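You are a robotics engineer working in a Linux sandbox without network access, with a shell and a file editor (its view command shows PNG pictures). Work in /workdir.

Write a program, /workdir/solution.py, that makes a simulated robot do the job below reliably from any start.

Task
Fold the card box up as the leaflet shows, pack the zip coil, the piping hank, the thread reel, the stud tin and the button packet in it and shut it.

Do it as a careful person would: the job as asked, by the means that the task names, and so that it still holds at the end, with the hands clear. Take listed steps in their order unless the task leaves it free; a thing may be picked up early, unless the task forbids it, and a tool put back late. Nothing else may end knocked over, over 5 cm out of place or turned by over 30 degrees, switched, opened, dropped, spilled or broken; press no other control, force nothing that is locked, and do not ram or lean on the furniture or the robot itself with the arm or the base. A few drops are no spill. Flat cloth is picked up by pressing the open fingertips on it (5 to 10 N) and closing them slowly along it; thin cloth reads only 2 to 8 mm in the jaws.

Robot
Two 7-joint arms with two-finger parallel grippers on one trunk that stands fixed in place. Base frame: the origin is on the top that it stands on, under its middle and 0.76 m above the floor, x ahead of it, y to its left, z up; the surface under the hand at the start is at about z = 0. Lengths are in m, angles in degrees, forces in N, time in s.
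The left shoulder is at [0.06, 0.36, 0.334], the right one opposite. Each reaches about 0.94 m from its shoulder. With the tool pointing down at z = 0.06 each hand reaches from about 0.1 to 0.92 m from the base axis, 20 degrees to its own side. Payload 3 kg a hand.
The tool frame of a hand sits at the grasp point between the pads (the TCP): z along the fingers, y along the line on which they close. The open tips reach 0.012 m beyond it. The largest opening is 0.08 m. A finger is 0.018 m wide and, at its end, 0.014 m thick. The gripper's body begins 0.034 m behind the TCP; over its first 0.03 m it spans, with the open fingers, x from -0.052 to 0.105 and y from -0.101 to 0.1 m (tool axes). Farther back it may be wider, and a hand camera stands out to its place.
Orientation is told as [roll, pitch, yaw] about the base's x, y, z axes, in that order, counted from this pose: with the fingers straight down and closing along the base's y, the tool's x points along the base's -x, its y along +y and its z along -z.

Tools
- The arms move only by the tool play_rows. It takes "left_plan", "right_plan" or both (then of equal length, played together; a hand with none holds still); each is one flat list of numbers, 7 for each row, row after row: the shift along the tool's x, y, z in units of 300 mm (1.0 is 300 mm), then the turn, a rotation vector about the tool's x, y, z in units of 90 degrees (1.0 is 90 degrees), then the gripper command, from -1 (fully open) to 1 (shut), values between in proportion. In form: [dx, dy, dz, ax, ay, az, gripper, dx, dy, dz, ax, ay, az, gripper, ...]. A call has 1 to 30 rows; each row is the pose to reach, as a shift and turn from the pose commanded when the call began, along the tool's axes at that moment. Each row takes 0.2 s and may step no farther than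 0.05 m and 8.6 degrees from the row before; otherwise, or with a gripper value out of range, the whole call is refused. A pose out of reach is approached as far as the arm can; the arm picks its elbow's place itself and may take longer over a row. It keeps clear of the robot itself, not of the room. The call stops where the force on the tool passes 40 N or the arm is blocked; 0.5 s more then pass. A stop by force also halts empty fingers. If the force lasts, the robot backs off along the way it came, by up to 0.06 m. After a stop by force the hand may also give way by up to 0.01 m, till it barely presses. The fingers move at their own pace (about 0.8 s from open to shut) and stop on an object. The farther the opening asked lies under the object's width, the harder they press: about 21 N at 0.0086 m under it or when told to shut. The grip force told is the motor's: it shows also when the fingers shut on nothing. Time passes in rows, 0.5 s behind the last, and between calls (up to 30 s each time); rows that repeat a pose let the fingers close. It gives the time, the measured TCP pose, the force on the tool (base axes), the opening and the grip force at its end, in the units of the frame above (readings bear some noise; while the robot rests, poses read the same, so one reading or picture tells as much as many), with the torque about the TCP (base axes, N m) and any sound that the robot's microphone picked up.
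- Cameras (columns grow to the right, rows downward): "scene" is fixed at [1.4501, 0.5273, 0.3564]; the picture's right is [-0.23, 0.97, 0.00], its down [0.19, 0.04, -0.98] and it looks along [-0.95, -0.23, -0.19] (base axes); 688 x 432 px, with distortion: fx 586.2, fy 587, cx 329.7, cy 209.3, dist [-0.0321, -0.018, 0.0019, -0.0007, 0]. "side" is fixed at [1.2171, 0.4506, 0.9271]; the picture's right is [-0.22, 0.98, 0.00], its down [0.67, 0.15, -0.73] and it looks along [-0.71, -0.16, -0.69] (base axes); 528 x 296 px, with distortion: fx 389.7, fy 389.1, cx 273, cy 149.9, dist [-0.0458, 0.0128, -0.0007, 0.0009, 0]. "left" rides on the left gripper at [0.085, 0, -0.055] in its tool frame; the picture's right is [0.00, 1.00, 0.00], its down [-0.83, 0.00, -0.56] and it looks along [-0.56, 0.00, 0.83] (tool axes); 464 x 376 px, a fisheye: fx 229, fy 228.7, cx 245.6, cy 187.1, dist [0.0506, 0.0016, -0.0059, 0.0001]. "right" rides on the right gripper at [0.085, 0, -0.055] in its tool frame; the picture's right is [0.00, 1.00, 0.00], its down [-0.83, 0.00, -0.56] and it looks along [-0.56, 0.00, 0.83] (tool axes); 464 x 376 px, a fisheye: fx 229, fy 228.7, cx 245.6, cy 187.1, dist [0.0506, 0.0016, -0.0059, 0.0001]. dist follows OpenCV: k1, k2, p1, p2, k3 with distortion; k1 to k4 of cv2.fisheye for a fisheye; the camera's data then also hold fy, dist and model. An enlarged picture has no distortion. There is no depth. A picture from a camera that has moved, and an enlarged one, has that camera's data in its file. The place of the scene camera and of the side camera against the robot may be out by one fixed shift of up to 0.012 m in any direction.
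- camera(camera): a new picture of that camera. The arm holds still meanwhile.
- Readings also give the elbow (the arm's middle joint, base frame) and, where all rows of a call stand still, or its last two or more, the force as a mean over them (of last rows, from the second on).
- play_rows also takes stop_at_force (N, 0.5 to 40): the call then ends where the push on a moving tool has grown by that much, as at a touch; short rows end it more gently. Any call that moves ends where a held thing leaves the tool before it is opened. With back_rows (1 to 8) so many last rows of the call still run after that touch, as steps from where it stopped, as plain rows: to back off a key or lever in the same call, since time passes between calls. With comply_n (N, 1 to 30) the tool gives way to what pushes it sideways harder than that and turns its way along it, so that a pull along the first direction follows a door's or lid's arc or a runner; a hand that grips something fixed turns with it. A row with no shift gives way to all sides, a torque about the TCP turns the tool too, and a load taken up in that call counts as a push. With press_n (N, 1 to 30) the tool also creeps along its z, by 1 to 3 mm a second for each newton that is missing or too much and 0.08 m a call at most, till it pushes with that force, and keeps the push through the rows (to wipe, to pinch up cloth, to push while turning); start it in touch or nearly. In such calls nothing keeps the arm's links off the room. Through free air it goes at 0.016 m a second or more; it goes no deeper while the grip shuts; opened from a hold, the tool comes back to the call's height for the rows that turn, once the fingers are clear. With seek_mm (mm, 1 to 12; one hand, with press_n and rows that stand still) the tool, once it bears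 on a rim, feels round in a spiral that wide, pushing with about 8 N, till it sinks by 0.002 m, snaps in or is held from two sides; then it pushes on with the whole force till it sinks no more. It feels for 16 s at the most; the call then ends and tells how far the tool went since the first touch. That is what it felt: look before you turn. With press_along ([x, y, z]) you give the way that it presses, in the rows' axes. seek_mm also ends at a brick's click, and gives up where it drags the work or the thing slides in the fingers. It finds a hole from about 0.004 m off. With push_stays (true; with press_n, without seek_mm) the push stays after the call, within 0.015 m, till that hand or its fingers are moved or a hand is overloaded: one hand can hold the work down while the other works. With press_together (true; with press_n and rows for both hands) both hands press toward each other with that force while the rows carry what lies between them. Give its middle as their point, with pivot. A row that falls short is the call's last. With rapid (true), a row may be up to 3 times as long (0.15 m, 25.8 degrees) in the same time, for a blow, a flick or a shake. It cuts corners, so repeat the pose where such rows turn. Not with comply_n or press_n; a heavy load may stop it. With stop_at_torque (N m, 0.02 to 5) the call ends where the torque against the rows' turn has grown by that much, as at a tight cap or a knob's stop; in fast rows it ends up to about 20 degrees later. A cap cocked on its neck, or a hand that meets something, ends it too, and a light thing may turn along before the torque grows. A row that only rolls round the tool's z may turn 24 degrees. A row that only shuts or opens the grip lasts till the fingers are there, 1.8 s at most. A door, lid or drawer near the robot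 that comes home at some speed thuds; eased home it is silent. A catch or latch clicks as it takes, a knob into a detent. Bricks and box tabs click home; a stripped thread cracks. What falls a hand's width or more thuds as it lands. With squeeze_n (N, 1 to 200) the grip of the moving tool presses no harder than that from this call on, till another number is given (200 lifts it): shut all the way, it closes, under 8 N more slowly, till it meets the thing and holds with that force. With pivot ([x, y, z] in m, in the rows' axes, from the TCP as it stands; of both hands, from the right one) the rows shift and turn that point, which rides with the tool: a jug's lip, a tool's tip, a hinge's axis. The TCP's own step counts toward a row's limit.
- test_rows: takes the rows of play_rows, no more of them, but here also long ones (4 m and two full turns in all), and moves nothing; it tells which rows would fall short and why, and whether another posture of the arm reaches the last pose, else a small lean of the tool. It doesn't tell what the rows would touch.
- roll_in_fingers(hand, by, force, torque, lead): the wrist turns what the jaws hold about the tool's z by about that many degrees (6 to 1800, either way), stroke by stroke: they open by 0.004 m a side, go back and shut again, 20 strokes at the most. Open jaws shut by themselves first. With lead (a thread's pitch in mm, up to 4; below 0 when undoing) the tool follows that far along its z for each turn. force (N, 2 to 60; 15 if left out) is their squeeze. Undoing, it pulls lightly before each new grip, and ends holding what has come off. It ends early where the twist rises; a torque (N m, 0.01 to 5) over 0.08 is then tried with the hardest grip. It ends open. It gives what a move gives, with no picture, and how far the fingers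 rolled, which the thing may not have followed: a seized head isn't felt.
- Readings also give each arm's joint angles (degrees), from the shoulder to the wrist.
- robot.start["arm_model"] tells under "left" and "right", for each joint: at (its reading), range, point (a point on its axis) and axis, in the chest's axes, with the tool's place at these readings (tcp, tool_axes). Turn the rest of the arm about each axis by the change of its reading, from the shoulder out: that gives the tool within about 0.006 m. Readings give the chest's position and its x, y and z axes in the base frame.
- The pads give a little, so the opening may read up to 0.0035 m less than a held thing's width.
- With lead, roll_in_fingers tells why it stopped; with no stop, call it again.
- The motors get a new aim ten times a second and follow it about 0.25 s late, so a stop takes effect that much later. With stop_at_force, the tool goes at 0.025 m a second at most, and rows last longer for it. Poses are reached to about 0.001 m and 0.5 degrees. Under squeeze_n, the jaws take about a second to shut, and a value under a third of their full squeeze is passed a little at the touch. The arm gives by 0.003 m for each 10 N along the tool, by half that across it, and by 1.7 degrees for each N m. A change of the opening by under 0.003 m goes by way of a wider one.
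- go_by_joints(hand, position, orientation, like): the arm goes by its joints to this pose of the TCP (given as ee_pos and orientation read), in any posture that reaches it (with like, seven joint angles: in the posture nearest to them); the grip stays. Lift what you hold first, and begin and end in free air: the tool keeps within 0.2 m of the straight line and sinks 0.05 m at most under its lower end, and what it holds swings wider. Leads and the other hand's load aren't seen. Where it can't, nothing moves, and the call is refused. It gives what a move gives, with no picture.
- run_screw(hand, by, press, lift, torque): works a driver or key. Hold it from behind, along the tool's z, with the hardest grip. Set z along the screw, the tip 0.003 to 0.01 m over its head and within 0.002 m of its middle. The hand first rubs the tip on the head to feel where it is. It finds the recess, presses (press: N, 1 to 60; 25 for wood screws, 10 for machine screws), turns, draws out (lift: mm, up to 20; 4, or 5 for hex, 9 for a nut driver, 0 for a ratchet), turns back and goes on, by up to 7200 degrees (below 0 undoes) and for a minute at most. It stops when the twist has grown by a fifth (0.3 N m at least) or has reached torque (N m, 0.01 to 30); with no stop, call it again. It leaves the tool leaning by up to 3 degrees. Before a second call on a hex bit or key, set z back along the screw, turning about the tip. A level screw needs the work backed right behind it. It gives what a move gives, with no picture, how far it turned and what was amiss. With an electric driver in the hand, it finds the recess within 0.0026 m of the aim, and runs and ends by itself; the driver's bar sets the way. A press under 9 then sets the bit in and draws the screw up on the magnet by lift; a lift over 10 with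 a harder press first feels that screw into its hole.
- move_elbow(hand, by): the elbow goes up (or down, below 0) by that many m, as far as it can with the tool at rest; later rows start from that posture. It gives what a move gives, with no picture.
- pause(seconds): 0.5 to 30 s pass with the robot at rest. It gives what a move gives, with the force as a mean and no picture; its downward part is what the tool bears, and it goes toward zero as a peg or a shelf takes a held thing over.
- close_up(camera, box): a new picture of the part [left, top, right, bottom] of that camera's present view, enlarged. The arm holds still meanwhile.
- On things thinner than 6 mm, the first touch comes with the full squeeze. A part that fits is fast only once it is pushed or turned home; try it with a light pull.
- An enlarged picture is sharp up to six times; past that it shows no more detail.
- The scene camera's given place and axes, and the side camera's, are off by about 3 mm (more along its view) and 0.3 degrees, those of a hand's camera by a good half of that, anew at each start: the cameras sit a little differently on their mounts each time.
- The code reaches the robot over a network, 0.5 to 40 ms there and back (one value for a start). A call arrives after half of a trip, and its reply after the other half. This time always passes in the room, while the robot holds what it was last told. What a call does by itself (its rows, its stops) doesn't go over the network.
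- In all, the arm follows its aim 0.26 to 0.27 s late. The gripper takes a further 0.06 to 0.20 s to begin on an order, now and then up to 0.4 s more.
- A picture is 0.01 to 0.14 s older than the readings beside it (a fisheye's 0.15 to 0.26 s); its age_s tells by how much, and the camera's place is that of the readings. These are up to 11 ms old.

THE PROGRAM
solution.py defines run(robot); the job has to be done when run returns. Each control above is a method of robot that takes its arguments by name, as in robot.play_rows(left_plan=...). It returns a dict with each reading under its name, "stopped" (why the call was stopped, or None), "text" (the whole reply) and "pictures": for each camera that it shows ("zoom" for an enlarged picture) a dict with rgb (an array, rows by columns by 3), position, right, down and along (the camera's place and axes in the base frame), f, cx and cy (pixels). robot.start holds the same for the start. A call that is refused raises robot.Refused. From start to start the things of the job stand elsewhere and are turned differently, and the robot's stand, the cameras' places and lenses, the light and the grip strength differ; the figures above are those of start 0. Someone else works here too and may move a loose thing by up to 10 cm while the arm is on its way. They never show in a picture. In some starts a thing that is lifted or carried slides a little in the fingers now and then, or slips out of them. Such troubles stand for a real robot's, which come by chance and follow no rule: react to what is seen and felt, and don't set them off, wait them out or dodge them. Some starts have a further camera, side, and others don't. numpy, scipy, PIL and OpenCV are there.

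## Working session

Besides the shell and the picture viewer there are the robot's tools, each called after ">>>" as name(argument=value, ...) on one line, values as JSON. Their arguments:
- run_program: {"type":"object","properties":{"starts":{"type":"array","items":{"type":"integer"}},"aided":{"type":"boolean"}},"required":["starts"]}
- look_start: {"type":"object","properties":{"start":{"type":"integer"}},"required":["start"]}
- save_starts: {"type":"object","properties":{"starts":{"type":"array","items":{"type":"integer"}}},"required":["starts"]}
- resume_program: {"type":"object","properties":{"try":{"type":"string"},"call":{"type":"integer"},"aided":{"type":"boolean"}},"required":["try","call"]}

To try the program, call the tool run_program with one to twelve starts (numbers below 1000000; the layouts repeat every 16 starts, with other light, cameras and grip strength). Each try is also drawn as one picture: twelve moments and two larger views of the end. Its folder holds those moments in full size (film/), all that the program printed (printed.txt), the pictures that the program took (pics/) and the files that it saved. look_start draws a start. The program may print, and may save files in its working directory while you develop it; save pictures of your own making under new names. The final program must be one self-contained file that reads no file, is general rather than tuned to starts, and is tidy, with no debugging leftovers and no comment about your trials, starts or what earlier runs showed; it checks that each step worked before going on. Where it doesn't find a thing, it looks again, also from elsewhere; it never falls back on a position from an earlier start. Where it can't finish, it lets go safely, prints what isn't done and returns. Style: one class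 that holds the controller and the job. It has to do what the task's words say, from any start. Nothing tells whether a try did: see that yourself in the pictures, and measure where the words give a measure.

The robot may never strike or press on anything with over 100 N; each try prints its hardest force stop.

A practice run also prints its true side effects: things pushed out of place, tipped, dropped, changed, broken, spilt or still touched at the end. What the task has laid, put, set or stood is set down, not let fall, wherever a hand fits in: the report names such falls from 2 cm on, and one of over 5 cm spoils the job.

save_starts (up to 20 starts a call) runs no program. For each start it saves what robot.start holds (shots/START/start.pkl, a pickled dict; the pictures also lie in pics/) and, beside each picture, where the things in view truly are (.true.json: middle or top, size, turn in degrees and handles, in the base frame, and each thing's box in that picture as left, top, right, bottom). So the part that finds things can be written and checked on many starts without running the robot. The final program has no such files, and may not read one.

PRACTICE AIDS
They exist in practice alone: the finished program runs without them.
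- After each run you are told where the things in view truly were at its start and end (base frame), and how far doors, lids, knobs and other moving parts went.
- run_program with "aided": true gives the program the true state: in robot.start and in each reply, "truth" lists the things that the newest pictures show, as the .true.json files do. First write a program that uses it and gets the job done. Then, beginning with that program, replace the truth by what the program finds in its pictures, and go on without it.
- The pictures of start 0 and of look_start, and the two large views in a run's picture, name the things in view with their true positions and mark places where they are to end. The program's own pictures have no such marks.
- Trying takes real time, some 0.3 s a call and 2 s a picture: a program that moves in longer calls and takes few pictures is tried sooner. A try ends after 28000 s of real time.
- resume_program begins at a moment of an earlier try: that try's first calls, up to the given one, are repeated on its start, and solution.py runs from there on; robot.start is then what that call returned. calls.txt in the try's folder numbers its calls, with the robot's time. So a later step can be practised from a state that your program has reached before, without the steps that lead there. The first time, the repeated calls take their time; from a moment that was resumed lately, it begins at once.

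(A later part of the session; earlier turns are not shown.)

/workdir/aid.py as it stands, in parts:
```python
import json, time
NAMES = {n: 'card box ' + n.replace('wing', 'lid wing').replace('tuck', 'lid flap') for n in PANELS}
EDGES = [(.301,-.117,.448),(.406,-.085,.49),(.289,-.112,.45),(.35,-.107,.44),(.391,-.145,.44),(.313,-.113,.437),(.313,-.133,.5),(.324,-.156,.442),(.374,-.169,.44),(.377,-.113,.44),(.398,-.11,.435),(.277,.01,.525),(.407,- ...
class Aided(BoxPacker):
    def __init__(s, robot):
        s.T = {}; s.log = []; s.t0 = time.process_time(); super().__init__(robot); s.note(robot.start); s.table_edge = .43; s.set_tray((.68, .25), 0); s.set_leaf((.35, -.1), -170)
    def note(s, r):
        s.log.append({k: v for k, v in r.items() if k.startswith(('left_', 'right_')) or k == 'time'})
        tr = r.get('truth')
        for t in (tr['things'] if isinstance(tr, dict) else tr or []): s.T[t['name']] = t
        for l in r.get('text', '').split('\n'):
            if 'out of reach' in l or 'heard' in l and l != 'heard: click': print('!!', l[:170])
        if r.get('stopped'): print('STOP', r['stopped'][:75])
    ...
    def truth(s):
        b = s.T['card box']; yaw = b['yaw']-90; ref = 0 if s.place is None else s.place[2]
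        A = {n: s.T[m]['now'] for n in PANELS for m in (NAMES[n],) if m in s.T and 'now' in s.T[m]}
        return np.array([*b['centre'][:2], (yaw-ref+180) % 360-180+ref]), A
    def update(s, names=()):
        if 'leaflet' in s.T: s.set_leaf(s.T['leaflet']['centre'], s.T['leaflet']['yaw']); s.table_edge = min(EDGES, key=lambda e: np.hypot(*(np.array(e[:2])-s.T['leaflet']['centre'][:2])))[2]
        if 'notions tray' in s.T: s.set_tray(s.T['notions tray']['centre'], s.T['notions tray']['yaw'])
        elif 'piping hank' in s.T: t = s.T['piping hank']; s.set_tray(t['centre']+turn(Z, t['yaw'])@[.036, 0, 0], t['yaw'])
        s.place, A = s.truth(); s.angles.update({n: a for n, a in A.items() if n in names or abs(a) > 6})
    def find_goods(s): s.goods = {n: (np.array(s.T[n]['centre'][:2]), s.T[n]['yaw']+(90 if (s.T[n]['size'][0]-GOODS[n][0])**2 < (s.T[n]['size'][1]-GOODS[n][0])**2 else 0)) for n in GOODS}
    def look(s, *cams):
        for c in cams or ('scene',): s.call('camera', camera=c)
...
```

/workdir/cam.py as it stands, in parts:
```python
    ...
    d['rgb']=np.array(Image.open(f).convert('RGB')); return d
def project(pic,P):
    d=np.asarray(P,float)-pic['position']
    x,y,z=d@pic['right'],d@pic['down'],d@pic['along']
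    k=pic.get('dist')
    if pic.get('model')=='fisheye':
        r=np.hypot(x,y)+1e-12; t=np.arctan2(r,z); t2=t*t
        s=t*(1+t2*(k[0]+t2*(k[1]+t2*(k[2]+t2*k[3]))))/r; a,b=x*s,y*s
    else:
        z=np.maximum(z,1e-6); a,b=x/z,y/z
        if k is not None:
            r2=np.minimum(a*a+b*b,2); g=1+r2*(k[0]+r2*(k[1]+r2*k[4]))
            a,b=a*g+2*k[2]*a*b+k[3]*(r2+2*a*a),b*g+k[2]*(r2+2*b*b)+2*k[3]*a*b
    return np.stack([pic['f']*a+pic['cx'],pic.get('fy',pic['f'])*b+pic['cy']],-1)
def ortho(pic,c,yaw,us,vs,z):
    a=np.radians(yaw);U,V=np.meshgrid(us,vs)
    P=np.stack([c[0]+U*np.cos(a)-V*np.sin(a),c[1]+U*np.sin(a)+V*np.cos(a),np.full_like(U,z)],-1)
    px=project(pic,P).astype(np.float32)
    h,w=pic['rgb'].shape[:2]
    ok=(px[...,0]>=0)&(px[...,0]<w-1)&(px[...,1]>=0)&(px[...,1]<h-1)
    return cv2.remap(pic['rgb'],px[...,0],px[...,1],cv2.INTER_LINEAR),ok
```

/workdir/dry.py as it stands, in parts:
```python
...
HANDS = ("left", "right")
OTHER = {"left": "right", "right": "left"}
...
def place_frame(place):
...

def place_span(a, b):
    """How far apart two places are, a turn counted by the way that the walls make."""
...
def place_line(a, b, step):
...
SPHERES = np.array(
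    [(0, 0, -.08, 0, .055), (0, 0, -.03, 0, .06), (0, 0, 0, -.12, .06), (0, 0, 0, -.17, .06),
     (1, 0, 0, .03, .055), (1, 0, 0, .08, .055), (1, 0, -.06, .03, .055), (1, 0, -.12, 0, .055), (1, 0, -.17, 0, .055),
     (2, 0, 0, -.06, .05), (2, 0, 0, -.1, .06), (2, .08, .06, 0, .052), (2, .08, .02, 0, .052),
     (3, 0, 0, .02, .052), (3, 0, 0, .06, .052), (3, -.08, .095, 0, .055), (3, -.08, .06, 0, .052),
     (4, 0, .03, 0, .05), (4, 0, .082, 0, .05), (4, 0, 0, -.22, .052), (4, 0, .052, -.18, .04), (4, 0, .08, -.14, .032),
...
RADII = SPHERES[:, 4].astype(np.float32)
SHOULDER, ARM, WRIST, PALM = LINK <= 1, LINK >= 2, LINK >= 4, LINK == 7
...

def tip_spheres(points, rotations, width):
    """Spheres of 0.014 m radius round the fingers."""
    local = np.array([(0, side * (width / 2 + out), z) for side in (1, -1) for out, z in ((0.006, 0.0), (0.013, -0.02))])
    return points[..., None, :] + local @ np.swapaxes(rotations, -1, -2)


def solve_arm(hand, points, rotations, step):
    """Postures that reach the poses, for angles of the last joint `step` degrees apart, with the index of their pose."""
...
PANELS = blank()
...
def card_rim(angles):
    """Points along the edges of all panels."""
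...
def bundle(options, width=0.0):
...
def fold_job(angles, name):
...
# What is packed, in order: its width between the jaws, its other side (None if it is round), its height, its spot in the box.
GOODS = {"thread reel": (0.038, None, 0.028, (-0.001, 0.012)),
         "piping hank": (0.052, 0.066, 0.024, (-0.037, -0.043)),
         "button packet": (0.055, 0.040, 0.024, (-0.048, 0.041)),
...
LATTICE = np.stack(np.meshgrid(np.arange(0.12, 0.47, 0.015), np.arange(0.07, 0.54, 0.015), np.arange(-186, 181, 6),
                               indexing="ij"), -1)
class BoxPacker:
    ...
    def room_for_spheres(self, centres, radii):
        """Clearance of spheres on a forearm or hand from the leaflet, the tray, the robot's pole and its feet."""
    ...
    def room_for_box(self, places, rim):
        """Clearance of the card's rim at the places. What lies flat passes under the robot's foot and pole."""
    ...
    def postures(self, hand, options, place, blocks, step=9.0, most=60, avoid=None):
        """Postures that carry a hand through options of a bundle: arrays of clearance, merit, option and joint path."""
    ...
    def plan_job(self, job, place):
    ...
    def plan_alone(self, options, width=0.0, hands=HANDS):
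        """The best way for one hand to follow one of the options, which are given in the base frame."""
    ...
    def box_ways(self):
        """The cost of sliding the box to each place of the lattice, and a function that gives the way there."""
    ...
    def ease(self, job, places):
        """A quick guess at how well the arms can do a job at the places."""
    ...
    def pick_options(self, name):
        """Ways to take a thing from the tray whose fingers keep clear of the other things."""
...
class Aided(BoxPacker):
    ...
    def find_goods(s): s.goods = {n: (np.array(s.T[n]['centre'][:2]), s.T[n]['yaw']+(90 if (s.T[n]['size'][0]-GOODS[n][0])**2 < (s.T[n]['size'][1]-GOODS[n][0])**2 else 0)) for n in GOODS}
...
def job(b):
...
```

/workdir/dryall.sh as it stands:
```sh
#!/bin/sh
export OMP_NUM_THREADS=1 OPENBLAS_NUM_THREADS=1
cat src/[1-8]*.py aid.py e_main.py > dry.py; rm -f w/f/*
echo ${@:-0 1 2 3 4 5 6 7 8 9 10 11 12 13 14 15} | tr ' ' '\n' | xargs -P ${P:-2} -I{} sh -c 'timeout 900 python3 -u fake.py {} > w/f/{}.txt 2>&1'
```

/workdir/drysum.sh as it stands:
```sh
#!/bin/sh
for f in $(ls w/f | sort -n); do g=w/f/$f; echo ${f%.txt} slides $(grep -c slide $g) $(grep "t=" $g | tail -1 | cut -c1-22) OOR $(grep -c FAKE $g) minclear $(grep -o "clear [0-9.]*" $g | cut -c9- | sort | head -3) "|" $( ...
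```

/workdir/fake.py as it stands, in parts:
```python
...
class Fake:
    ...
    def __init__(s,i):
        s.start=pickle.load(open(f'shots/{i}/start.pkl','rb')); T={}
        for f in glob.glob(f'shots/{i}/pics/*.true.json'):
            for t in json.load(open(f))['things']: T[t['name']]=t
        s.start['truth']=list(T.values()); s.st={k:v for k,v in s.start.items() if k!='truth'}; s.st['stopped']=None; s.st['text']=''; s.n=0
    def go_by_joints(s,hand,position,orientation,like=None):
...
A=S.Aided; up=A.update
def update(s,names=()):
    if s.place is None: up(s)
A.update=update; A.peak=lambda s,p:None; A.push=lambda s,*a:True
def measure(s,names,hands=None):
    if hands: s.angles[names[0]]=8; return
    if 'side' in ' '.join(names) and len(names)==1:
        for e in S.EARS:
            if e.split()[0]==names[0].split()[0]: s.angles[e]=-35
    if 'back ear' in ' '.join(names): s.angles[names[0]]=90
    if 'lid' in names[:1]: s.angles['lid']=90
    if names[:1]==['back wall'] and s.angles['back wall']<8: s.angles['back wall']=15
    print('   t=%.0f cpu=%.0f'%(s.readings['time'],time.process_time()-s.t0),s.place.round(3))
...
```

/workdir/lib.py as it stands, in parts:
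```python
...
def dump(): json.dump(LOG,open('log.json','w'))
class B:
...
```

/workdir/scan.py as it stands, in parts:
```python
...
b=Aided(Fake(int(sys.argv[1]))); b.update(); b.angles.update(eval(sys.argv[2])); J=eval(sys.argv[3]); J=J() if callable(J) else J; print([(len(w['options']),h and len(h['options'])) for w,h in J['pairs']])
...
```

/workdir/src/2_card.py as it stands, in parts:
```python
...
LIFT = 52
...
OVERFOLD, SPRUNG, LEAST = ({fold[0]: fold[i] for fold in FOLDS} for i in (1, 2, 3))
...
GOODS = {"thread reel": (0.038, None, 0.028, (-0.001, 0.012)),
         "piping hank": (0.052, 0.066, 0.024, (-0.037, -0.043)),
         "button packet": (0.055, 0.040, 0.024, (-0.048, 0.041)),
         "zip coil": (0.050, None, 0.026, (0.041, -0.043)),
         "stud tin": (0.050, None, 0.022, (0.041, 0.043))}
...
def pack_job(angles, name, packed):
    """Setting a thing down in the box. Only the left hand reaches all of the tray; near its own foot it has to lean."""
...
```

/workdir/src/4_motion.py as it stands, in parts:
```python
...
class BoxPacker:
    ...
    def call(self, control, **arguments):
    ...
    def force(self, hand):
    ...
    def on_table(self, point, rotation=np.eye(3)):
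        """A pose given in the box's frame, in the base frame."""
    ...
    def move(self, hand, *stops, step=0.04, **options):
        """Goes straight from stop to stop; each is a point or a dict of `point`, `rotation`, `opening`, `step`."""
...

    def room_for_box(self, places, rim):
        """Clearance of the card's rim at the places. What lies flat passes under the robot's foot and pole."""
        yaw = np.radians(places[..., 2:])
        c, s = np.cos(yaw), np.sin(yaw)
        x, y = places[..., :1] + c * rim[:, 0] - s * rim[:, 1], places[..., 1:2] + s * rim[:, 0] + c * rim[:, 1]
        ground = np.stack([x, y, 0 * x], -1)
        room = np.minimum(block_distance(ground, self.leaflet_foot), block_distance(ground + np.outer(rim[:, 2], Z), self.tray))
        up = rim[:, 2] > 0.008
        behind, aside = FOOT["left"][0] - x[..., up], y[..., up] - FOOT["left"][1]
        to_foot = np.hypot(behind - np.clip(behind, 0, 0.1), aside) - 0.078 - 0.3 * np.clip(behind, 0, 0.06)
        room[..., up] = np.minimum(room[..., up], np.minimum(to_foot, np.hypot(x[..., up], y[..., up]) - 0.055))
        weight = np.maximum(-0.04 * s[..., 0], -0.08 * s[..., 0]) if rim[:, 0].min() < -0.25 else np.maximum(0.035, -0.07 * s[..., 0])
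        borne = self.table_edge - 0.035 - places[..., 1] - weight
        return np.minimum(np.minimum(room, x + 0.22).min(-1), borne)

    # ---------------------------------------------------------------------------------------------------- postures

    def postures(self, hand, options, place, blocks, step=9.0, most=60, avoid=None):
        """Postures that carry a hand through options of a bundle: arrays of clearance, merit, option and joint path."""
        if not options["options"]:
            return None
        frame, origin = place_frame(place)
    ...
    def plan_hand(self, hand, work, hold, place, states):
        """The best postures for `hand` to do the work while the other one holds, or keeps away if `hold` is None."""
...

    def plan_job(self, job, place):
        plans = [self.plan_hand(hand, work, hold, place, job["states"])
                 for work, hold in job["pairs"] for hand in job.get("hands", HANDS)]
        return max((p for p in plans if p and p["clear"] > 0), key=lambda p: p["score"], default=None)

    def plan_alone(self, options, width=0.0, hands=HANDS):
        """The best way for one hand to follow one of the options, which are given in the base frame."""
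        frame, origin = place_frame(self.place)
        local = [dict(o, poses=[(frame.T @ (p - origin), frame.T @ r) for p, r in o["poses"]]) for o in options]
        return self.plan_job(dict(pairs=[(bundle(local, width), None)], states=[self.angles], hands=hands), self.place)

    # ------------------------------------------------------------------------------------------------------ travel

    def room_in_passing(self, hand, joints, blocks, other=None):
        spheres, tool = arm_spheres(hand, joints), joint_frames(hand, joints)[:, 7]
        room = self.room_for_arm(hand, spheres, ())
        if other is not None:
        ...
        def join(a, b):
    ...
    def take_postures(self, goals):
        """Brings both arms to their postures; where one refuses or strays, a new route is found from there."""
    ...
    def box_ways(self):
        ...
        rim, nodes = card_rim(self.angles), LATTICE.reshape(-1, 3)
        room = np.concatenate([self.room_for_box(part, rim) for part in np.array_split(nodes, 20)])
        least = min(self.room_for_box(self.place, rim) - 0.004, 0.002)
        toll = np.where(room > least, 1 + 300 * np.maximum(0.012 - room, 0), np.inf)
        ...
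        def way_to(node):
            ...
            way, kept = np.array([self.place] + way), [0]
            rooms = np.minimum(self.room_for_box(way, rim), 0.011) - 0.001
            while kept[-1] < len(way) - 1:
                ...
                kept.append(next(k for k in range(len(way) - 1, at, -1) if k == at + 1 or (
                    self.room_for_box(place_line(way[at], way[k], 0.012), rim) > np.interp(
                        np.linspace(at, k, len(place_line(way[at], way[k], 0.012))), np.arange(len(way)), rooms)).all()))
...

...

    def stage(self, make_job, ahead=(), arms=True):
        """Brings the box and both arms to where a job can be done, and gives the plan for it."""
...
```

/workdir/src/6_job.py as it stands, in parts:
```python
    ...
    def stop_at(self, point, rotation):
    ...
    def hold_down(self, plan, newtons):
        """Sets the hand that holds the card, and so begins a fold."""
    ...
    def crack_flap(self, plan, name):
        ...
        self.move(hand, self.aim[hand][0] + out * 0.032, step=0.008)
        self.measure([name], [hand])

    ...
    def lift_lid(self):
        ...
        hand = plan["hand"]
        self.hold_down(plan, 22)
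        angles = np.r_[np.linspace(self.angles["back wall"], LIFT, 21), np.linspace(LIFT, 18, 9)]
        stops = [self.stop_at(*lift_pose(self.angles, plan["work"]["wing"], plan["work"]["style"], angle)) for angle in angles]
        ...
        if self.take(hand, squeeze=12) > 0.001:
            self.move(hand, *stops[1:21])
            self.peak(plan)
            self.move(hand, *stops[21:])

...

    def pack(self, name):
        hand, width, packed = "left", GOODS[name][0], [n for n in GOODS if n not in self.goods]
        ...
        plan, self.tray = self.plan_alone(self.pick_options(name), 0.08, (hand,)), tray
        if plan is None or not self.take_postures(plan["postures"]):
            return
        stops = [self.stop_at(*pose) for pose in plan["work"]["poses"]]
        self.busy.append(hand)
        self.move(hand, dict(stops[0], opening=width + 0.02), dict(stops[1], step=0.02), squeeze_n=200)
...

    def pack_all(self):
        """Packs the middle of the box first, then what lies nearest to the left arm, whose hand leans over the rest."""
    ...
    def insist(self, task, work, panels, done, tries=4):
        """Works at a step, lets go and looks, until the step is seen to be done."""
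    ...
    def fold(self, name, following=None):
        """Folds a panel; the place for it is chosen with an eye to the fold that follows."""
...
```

```bash
cd /workdir; export OMP_NUM_THREADS=1 OPENBLAS_NUM_THREADS=1; cat > t2.py <<'E'
import sys
from dry import *
from fake import Fake
f=Fake(7); b=Aided(f); b.update(); b.find_goods(); del b.goods['thread reel']
b.angles.update({n: 90 for n in PANELS if n not in ('floor', 'lid')}); b.angles.update({'back wall':44,'lid':14}); b.place=np.array([.375,.325,108.])
tray, b.tray = b.tray, (*b.tray[:3], b.tray[3] * [1, 1, 0])
for n in b.goods:
    o=b.pick_options(n); p=b.plan_alone(o,.08,('left',)); print(n,[round(x['merit'],3) for x in o][:2],p and p['clear'], b.plan_alone(o,.08,('right',)) is not None)
o=b.pick_options('piping hank'); B=bundle(o,.08)
b.place=np.zeros(3)
r=b.postures('left',B,b.place,[]); print(r and (r[0].max(),len(r[0])))
palm = B['points'][..., None, :] + SPHERES[PALM, 1:4] @ np.swapaxes(B['rotations'], -1, -2)
print(b.room_for_spheres(palm, RADII[PALM]), b.room_for_spheres(tip_spheres(B['points'], B['rotations'], .08), 0.012))
print(solve_arm('left',B['points'][:,0],B['rotations'][:,0],9)[0].shape)
E
python3 t2.py; cat scan.py | head -30
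```

```text
piping hank [0.01, 0.01] None False
button packet [np.float64(0.003), np.float64(0.003)] 0.016000000000000004 False
zip coil [np.float64(-0.003), np.float64(-0.012)] 0.016000000000000004 True
stud tin [np.float64(-0.004), np.float64(0.008)] 0.016000000000000004 False
(np.float64(0.016000000000000004), 13)
[[0.13477966 0.055     ]
 [0.13477966 0.055     ]] [[0.103 0.016]
 [0.103 0.016]]
(15, 7)
"""scan.py start angles job yaws"""
import sys
from solution import *
from fake import Fake
b=Aided(Fake(int(sys.argv[1]))); b.update(); b.angles.update(eval(sys.argv[2])); J=eval(sys.argv[3]); J=J() if callable(J) else J; print([(len(w['options']),h and len(h['options'])) for w,h in J['pairs']])
P=np.vstack([card_rim(s) for s in J['states']+[b.angles]]); yaws=eval(sys.argv[4]); xs=(.38,.33,.28,.23); ys=(.40,.34,.28,.22,.16)
print('     '+'|'.join('%-24s'%y for y in yaws))
for x in xs:
    row=[]
    for yaw in yaws:
        c=''
        for y in ys:
            X_=np.array([x,y,yaw]); r=b.plan_job(J,X_)
            c+='%2s%s%s '%('%.0f'%(r['clear']*1e3) if r else '-',r['hand'][0] if r else ' ','*' if b.room_for_box(X_,P)<.005 else ' ')
        row.append(c[:-1])
    print('%.2f '%x+'|'.join(row))
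```

```bash
cd /workdir; export OMP_NUM_THREADS=1 OPENBLAS_NUM_THREADS=1; cat > t2.py <<'E'
import sys,time
from dry import *
from fake import Fake
f=Fake(6); b=Aided(f); b.update()
def scan(name,st,n=70):
    b.angles.update(st); job=fold_job(b.angles,name)
    rim=np.unique(np.vstack([card_rim(s) for s in job['states']+[b.angles]]).round(4),axis=0)
    costs,way=b.box_ways(); N=LATTICE.reshape(-1,3); i=np.flatnonzero(np.isfinite(costs)); room=b.room_for_box(N[i],rim); j=i[room>.002]
    print(name,'reachable',len(i),'fit',len(j),N[j].min(0),N[j].max(0))
    P=N[j]; e=b.ease(job,P); out=[]
    for k in range(min(n,len(P))):
        a=e.argmax(); e[place_span(P,P[a])<.04]-=1; p=b.plan_job(job,P[a])
        if p: out.append((P[a].round(3).tolist(),round(p['clear'],3),p['hand'],b.room_for_box(P[a],rim).round(3)))
    print(*out,sep='\n')
scan('right side',{}); scan('left side',{})
E
time python3 t2.py
```

```text
right side reachable 2826 fit 1010 [ 1.20e-01  1.15e-01 -1.32e+02] [ 0.225  0.49  48.   ]
([0.225, 0.16, -84.0], np.float64(0.013), 'left', np.float64(0.004))
([0.195, 0.175, -72.0], np.float64(0.002), 'left', np.float64(0.006))
([0.195, 0.19, -90.0], np.float64(0.002), 'left', np.float64(0.02))
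([0.15, 0.175, -66.0], np.float64(0.004), 'left', np.float64(0.006))
([0.18, 0.205, -66.0], np.float64(0.0), 'left', np.float64(0.024))
([0.18, 0.22, -84.0], np.float64(0.001), 'left', np.float64(0.046))
([0.15, 0.205, -60.0], np.float64(0.001), 'left', np.float64(0.03))
left side reachable 2826 fit 1175 [  0.12   0.13 -72.  ] [  0.21   0.49 126.  ]
([0.15, 0.22, -18.0], np.float64(0.003), 'right', np.float64(0.009))
real	0m27.112s
user	0m23.154s
sys	0m3.900s
```

```bash
cd /workdir; export OMP_NUM_THREADS=1 OPENBLAS_NUM_THREADS=1; python3 - <<'E'
p='src/4_motion.py'; s=open(p).read()
s=s.replace('''    def room_for_box(self, places, rim):
        """Clearance of the card's rim at the places. What lies flat passes under the robot's foot and pole."""''','''    def overhang(self, places, rim):
        """How far the box's weight lies beyond a safe line inside the table's left edge."""
        s = np.sin(np.radians(places[..., 2]))
        weight = np.maximum(-0.04 * s, -0.08 * s) if rim[:, 0].min() < -0.25 else np.maximum(0.035, -0.07 * s)
        return places[..., 1] + weight + 0.035 - self.table_edge

    def room_for_box(self, places, rim, leeway=0.0):
        """Clearance of the card's rim at the places. What lies flat passes under the robot's foot and pole."""''')
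a=s.index("        weight = np.maximum(-0.04 * s[..., 0]"); b=s.index("    # ---------------------------------------------------------------------------------------------------- postures")
s=s[:a]+'''        return np.minimum(np.minimum(room, x + 0.22).min(-1), leeway - self.overhang(places, rim))

'''+s[b:]
s=s.replace('''        room = np.concatenate([self.room_for_box(part, rim) for part in np.array_split(nodes, 20)])
        least = min(self.room_for_box(self.place, rim) - 0.004, 0.002)''','''        leeway = max(self.overhang(self.place, rim) + 0.006, 0)
        room = np.concatenate([self.room_for_box(part, rim, leeway) for part in np.array_split(nodes, 20)])
        least = min(self.room_for_box(self.place, rim, leeway) - 0.004, 0.002)''')
s=s.replace("rooms = np.minimum(self.room_for_box(way, rim), 0.011) - 0.001","rooms = np.minimum(self.room_for_box(way, rim, leeway), 0.011) - 0.001")
s=s.replace("self.room_for_box(place_line(way[at], way[k], 0.012), rim) >","self.room_for_box(place_line(way[at], way[k], 0.012), rim, leeway) >")
a=s.index("    def plan_job("); b=s.index("    # ------------------------------------------------------------------------------------------------------ travel")
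s=s[:a]+'''    def plan_job(self, job, place):
        plans = [self.plan_hand(hand, work, hold, place, job["states"])
                 for work, hold in job["pairs"] for hand in job.get("hands", HANDS)]
        plan = max((p for p in plans if p and p["clear"] > 0), key=lambda p: p["score"], default=None)
        return plan if plan and ("needs" not in job or job["needs"](place)) else None

    def plan_alone(self, options, width=0.0, hands=HANDS, place=None):
        """The best way for one hand to follow one of the options, which are given in the base frame."""
        place = self.place if place is None else place
        frame, origin = place_frame(place)
        local = [dict(o, poses=[(frame.T @ (p - origin), frame.T @ r) for p, r in o["poses"]]) for o in options]
        return self.plan_job(dict(pairs=[(bundle(local, width), None)], states=[self.angles], hands=hands), place)

'''+s[b:]
open(p,'w').write(s)

p='src/6_job.py'; s=open(p).read()
a=s.index("    def pack(self, name):"); b=s.index("        if plan is None or not self.take_postures(plan[\"postures\"]):\n            return\n        stops = [self.stop_at(*pose) for pose in plan[\"work\"][\"poses\"]]\n        self.busy")
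s=s[:a]+'''    def plan_pick(self, name, place=None):
        tray, self.tray = self.tray, (*self.tray[:3], self.tray[3] * [1, 1, 0])
        plan, self.tray = self.plan_alone(self.pick_options(name), 0.08, ("left",), place), tray
        return plan

    def carry_job(self, name):
        return dict(pack_job(self.angles, name, [n for n in GOODS if n not in self.goods]), needs=functools.partial(self.plan_pick, name))

    def pack(self, name):
        hand, width, packed = "left", GOODS[name][0], [n for n in GOODS if n not in self.goods]
        self.stage(lambda: self.carry_job(name), [functools.partial(self.carry_job, n) for n in self.goods if n != name], False)
        plan = self.plan_pick(name)
'''+s[b:]
s=s.replace('''        self.hold_down(plan, 22)
        angles = np.r_[np.linspace(self.angles["back wall"], LIFT, 21)''','''        self.hold_down(plan, 22)
        angles = np.r_[np.linspace(self.angles["back wall"], LIFT, 21)''')
s=s.replace('''            self.move(hand, *stops[1:21])
            self.peak(plan)''','''            self.move(hand, *stops[1:21])
            self.angles["back wall"] = 17
            self.peak(plan)''')
open(p,'w').write(s)

s=open('aid.py').read()
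s=s.replace("        for t in (tr['things'] if isinstance(tr, dict) else tr or []): s.T[t['name']] = t\n","        for t in (tr['things'] if isinstance(tr, dict) else tr or []): s.T[t['name']] = t; s.fresh[t['name']] = t\n")
s=s.replace("s.T = {}; s.log = [];","s.T = {}; s.fresh = {}; s.looks = []; s.log = [];")
s=s.replace("A = {n: s.T[m]['now'] for n in PANELS for m in (NAMES[n],) if m in s.T and 'now' in s.T[m]}","A = {n: s.fresh[m]['now'] for n in PANELS for m in (NAMES[n],) if m in s.fresh and 'now' in s.fresh[m]}")
s=s.replace("s.angles.update({n: a for n, a in A.items() if n in names or abs(a) > 6})","s.angles.update({n: a for n, a in A.items() if n in names or abs(a) > 6 or abs(s.angles[n]) > 6})")
a=s.index("    def look(s, *cams):"); b=s.index("    def stage(s")
s=s[:a]+'''    def look(s, tag, cams=('zoom', 'left', 'right')):
        s.fresh = {}; pics = {}
        if s.place is None: cams = ('scene', 'left', 'right')
        for c in cams:
            if c == 'zoom':
                px = project(s.scene, s.on_table(np.zeros(3))[0] + card_rim(s.angles) @ place_frame(s.place)[0].T); h, w = s.scene['rgb'].shape[:2]
                box = np.r_[np.maximum(px.min(0) - 20, 0), np.minimum(px.max(0) + 20, [w, h])].round().astype(int).tolist()
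                r = s.call('close_up', camera='scene', box=box)
            else: r = s.call('camera', camera=c)
            pics.update({k: dict(v, rgb=cv2.imencode('.png', v['rgb'])[1].tobytes()) for k, v in r.get('pictures', {}).items()})
        s.looks.append(dict(tag=tag, pics=pics, truth=s.fresh, place=s.place, angles=dict(s.angles), readings={k: v for k, v in s.readings.items() if k.startswith(('left_', 'right_', 'time'))}))
        if pics: pickle.dump(s.looks[-1], open('look%03d.pkl' % len(s.looks), 'wb'))
    def state(s, A=None): return ' '.join('%s:%.0f' % (''.join(w[0] for w in n.split()).upper() if ' ' in n else n, a) for n, a in (A or s.angles).items() if abs(a) > 1)
    def locate_box(s): s.look('locate'); s.update(); print('   at', s.place.round(3))
    def confirm_place(s):
        s.look('confirm', ('zoom',)); old = s.place; s.update()
        if place_span(old, s.place) > .006: print('   MOVED', old, s.place); return False
        return True
    def measure(s, names, hands=None): s.look('measure ' + ','.join(names), hands or ('zoom', 'left', 'right')); s.update(names); print('   t=%.0f cpu=%.0f' % (s.readings['time'], time.process_time()-s.t0), s.state(), s.place.round(3))
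    def peak(s, plan):
        h = plan['hand']; s.look('peak', (h, 'zoom')); F = place_frame(s.place)[0].T
        print('   peak F', (F@s.force(h)).round(1), 'H', (F@s.force(OTHER[h])).round(1), 'w', s.readings[h+'_grip_width'], s.state(s.truth()[1]), s.truth()[0].round(3))
'''+s[b:]
s=s.replace("import json, time\n","import json, time, pickle\nnp.set_printoptions(suppress=True)\n"+open('cam.py').read()[open('cam.py').read().index('def project'):open('cam.py').read().index('def ortho')])
s=s.replace("s.note(robot.start);","s.note(robot.start); s.scene = robot.start['pictures'].get('scene');")
open('aid.py','w').write(s)
s=open('fake.py').read()
s=s.replace("s.st={k:v for k,v in s.start.items() if k!='truth'}","s.st={k:v for k,v in s.start.items() if k not in ('truth','pictures')}")
s=s.replace("A.update=update;","A.look=lambda s,*a:None; A.update=update;")
open('fake.py','w').write(s)
E
sed -i 's/self.measure(\[name\], \[hand\])/self.measure([name], [hand, "zoom"])/' src/6_job.py
cat > e_main.py <<'E'
def run(robot):
    b = Aided(robot)
    try: b.update(); b.locate_box(); job(b)
    finally: json.dump(b.log, open('log.json', 'w'), default=list)
def job(b):
    b.find_goods(); names = list(OVERFOLD)
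    for n, m in zip(names, names[1:] + [None]): b.fold(n, m)
    b.look('tray', ('scene',)); b.find_goods()
    b.pack_all()
    b.insist('shut', b.shut_lid, ['lid', 'back wall'], lambda: b.angles['lid'] > 84, 1)
E
time ./dryall.sh; ./drysum.sh
```

```text
0 slides 4 t=309 cpu=30 [ 0.3 OOR 0 minclear 010 012 012 | fold the inner wall TypeError: Aided.stage() got an unexpected keyword argument 'arms'
1 slides 3 t=279 cpu=24 [ 0.3 OOR 0 minclear 007 013 014 | fold the inner wall TypeError: Aided.stage() got an unexpected keyword argument 'arms'
2 slides 3 t=292 cpu=24 [ 0.3 OOR 0 minclear 006 006 015 | fold the inner wall TypeError: Aided.stage() got an unexpected keyword argument 'arms'
3 slides 3 t=282 cpu=22 [ 0. OOR 0 minclear 007 007 009 | fold the inner wall TypeError: Aided.stage() got an unexpected keyword argument 'arms'
4 slides 3 t=278 cpu=19 [ 0.3 OOR 0 minclear 006 008 012 | fold the inner wall TypeError: Aided.stage() got an unexpected keyword argument 'arms'
5 slides 5 t=316 cpu=31 [ 0.3 OOR 1 minclear 007 008 011 | fold the inner wall TypeError: Aided.stage() got an unexpected keyword argument 'arms'
6 slides 2 t=59 cpu=32 [ 0.15 OOR 0 minclear 003 | fold the right side RuntimeError: no place was found at which both hands reach the box
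7 slides 3 t=260 cpu=15 [ 0.3 OOR 0 minclear 008 017 018 | fold the inner wall TypeError: Aided.stage() got an unexpected keyword argument 'arms'
8 slides 3 t=271 cpu=18 [ 0.3 OOR 0 minclear 006 009 012 | fold the inner wall TypeError: Aided.stage() got an unexpected keyword argument 'arms'
9 slides 4 t=316 cpu=24 [ 0. OOR 0 minclear 005 008 012 | fold the inner wall TypeError: Aided.stage() got an unexpected keyword argument 'arms'
10 slides 3 t=290 cpu=20 [ 0.3 OOR 1 minclear 013 013 016 | fold the inner wall TypeError: Aided.stage() got an unexpected keyword argument 'arms'
11 slides 2 t=278 cpu=14 [ 0. OOR 0 minclear 009 018 018 | fold the inner wall TypeError: Aided.stage() got an unexpected keyword argument 'arms'
12 slides 4 t=283 cpu=24 [ 0.3 OOR 0 minclear 009 013 015 | fold the inner wall TypeError: Aided.stage() got an unexpected keyword argument 'arms'
13 slides 3 t=308 cpu=22 [ 0.3 OOR 0 minclear 007 011 013 | fold the inner wall TypeError: Aided.stage() got an unexpected keyword argument 'arms'
14 slides 2 t=252 cpu=17 [ 0.3 OOR 0 minclear 008 009 015 | fold the inner wall TypeError: Aided.stage() got an unexpected keyword argument 'arms'
15 slides 3 t=295 cpu=24 [ 0. OOR 0 minclear 009 012 014 | fold the inner wall TypeError: Aided.stage() got an unexpected keyword argument 'arms'
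real	3m19.648s
user	5m41.907s
sys	0m37.985s
```

```bash
cd /workdir && ls && wc -l src/*.py aid.py e_main.py && cat aid.py && cat e_main.py
```

```text
aid.py
cam.py
dry.py
dryall.sh
drysum.sh
e.py
e_main.py
fail.pkl
fake.py
fake2.py
gj.json
kin.py
last.sh
lay.py
lg.py
lib.py
log.json
mk.sh
mkf.sh
mont.py
old
ops.py
pics
plan.py
runs
scan.py
scan2.py
scan3.py
shots
solution.py
src
start0
t.py
t2.py
w
  227 src/1_arm.py
  385 src/2_card.py
  493 src/4_motion.py
  250 src/6_job.py
    2 src/9_run.py
   76 aid.py
   10 e_main.py
 1443 total
import json, time, pickle
np.set_printoptions(suppress=True)
def project(pic,P):
    d=np.asarray(P,float)-pic['position']
    x,y,z=d@pic['right'],d@pic['down'],d@pic['along']
    k=pic.get('dist')
    if pic.get('model')=='fisheye':
        r=np.hypot(x,y)+1e-12; t=np.arctan2(r,z); t2=t*t
        s=t*(1+t2*(k[0]+t2*(k[1]+t2*(k[2]+t2*k[3]))))/r; a,b=x*s,y*s
    else:
        z=np.maximum(z,1e-6); a,b=x/z,y/z
        if k is not None:
            r2=np.minimum(a*a+b*b,2); g=1+r2*(k[0]+r2*(k[1]+r2*k[4]))
            a,b=a*g+2*k[2]*a*b+k[3]*(r2+2*a*a),b*g+k[2]*(r2+2*b*b)+2*k[3]*a*b
    return np.stack([pic['f']*a+pic['cx'],pic.get('fy',pic['f'])*b+pic['cy']],-1)
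NAMES = {n: 'card box ' + n.replace('wing', 'lid wing').replace('tuck', 'lid flap') for n in PANELS}
EDGES = [(.301,-.117,.448),(.406,-.085,.49),(.289,-.112,.45),(.35,-.107,.44),(.391,-.145,.44),(.313,-.113,.437),(.313,-.133,.5),(.324,-.156,.442),(.374,-.169,.44),(.377,-.113,.44),(.398,-.11,.435),(.277,.01,.525),(.407,-.137,.43),(.381,-.038,.485),(.328,-.099,.447),(.344,-.152,.45)]
class Aided(BoxPacker):
    def __init__(s, robot):
        s.T = {}; s.fresh = {}; s.looks = []; s.log = []; s.t0 = time.process_time(); super().__init__(robot); s.note(robot.start); s.scene = robot.start['pictures'].get('scene'); s.table_edge = .43; s.set_tray((.68, .25), 0); s.set_leaf((.35, -.1), -170)
    def note(s, r):
        s.log.append({k: v for k, v in r.items() if k.startswith(('left_', 'right_')) or k == 'time'})
        tr = r.get('truth')
        for t in (tr['things'] if isinstance(tr, dict) else tr or []): s.T[t['name']] = t; s.fresh[t['name']] = t
        for l in r.get('text', '').split('\n'):
            if 'out of reach' in l or 'heard' in l and l != 'heard: click': print('!!', l[:170])
        if r.get('stopped'): print('STOP', r['stopped'][:75])
    def call(s, control, **k):
        try: r = super().call(control, **k)
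        except s.robot.Refused as e: print('REF', end=' '); s.log.append(dict(refused=k, now={h: s.readings[h+'_joint angles'] for h in HANDS}, text=str(e))); raise
        s.note(r); s.log[-1]['call'] = control; s.log[-1]['like'] = k.get('like'); return r
    def set_tray(s, c, yaw): s.tray = (turn(Z, yaw), np.array([*c[:2], 0.]), np.array([-.08, -.135, -.05]), np.array([.08, .135, .033]))
    def set_leaf(s, c, yaw):
        a = np.radians(yaw); e = np.array([np.cos(a), np.sin(a), 0]); n = np.array([np.sin(a), -np.cos(a), 0]); up = Z*np.cos(.52)-n*np.sin(.52); o = np.array([*c[:2], 0])+n*.0965
        s.leaflet = (np.stack([e, up, np.cross(e, up)], 1), o, np.array([-.21, 0, -.004]), np.array([.21, .305, .004]))
        s.leaflet_foot = (np.stack([e, -n, Z], 1), o, np.array([-.21, 0, -1]), np.array([.21, .19, 1]))
    def truth(s):
        b = s.T['card box']; yaw = b['yaw']-90; ref = 0 if s.place is None else s.place[2]
        A = {n: s.fresh[m]['now'] for n in PANELS for m in (NAMES[n],) if m in s.fresh and 'now' in s.fresh[m]}
        return np.array([*b['centre'][:2], (yaw-ref+180) % 360-180+ref]), A
    def update(s, names=()):
        if 'leaflet' in s.T: s.set_leaf(s.T['leaflet']['centre'], s.T['leaflet']['yaw']); s.table_edge = min(EDGES, key=lambda e: np.hypot(*(np.array(e[:2])-s.T['leaflet']['centre'][:2])))[2]
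        if 'notions tray' in s.T: s.set_tray(s.T['notions tray']['centre'], s.T['notions tray']['yaw'])
        elif 'piping hank' in s.T: t = s.T['piping hank']; s.set_tray(t['centre']+turn(Z, t['yaw'])@[.036, 0, 0], t['yaw'])
        s.place, A = s.truth(); s.angles.update({n: a for n, a in A.items() if n in names or abs(a) > 6 or abs(s.angles[n]) > 6})
    def find_goods(s): s.goods = {n: (np.array(s.T[n]['centre'][:2]), s.T[n]['yaw']+(90 if (s.T[n]['size'][0]-GOODS[n][0])**2 < (s.T[n]['size'][1]-GOODS[n][0])**2 else 0)) for n in GOODS}
    def look(s, tag, cams=('zoom', 'left', 'right')):
        s.fresh = {}; pics = {}
        if s.place is None: cams = ('scene', 'left', 'right')
        for c in cams:
            if c == 'zoom':
                px = project(s.scene, s.on_table(np.zeros(3))[0] + card_rim(s.angles) @ place_frame(s.place)[0].T); h, w = s.scene['rgb'].shape[:2]
                box = np.r_[np.maximum(px.min(0) - 20, 0), np.minimum(px.max(0) + 20, [w, h])].round().astype(int).tolist()
                r = s.call('close_up', camera='scene', box=box)
            else: r = s.call('camera', camera=c)
            pics.update({k: dict(v, rgb=cv2.imencode('.png', v['rgb'])[1].tobytes()) for k, v in r.get('pictures', {}).items()})
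        s.looks.append(dict(tag=tag, pics=pics, truth=s.fresh, place=s.place, angles=dict(s.angles), readings={k: v for k, v in s.readings.items() if k.startswith(('left_', 'right_', 'time'))}))
        if pics: pickle.dump(s.looks[-1], open('look%03d.pkl' % len(s.looks), 'wb'))
    def state(s, A=None): return ' '.join('%s:%.0f' % (''.join(w[0] for w in n.split()).upper() if ' ' in n else n, a) for n, a in (A or s.angles).items() if abs(a) > 1)
    def locate_box(s): s.look('locate'); s.update(); print('   at', s.place.round(3))
    def confirm_place(s):
        s.look('confirm', ('zoom',)); old = s.place; s.update()
        if place_span(old, s.place) > .006: print('   MOVED', old, s.place); return False
        return True
    def measure(s, names, hands=None): s.look('measure ' + ','.join(names), hands or ('zoom', 'left', 'right')); s.update(names); print('   t=%.0f cpu=%.0f' % (s.readings['time'], time.process_time()-s.t0), s.state(), s.place.round(3))
    def peak(s, plan):
        h = plan['hand']; s.look('peak', (h, 'zoom')); F = place_frame(s.place)[0].T
        print('   peak F', (F@s.force(h)).round(1), 'H', (F@s.force(OTHER[h])).round(1), 'w', s.readings[h+'_grip_width'], s.state(s.truth()[1]), s.truth()[0].round(3))
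    def stage(s, *a):
        p = super().stage(*a); ori = lambda R: Rotation.from_matrix(R@DOWN).as_euler('xyz', degrees=True).round()
        print('  %s works, clear %.3f' % (p['hand'], p['clear']), ori(p['work']['poses'][1][1]), *(('hold', p['hold']['poses'][1][0].round(3), ori(p['hold']['poses'][1][1])) if p['hold'] else ())); return p
    def slide_box(s, way): print('  slide', way[0].round(3), '->', way[-1].round(3), 'room %.3f' % s.room_for_box(way, card_rim(s.angles)).min(), 'cpu=%.0f' % (time.process_time()-s.t0)); super().slide_box(way)
def run(robot):
    b = Aided(robot)
    try: b.locate_box(); print(b.state()); job(b)
    finally: json.dump(b.log, open('log.json', 'w'), default=list)
def run(robot):
    b = Aided(robot)
    try: b.update(); b.locate_box(); job(b)
    finally: json.dump(b.log, open('log.json', 'w'), default=list)
def job(b):
    b.find_goods(); names = list(OVERFOLD)
    for n, m in zip(names, names[1:] + [None]): b.fold(n, m)
    b.look('tray', ('scene',)); b.find_goods()
    b.pack_all()
    b.insist('shut', b.shut_lid, ['lid', 'back wall'], lambda: b.angles['lid'] > 84, 1)
```

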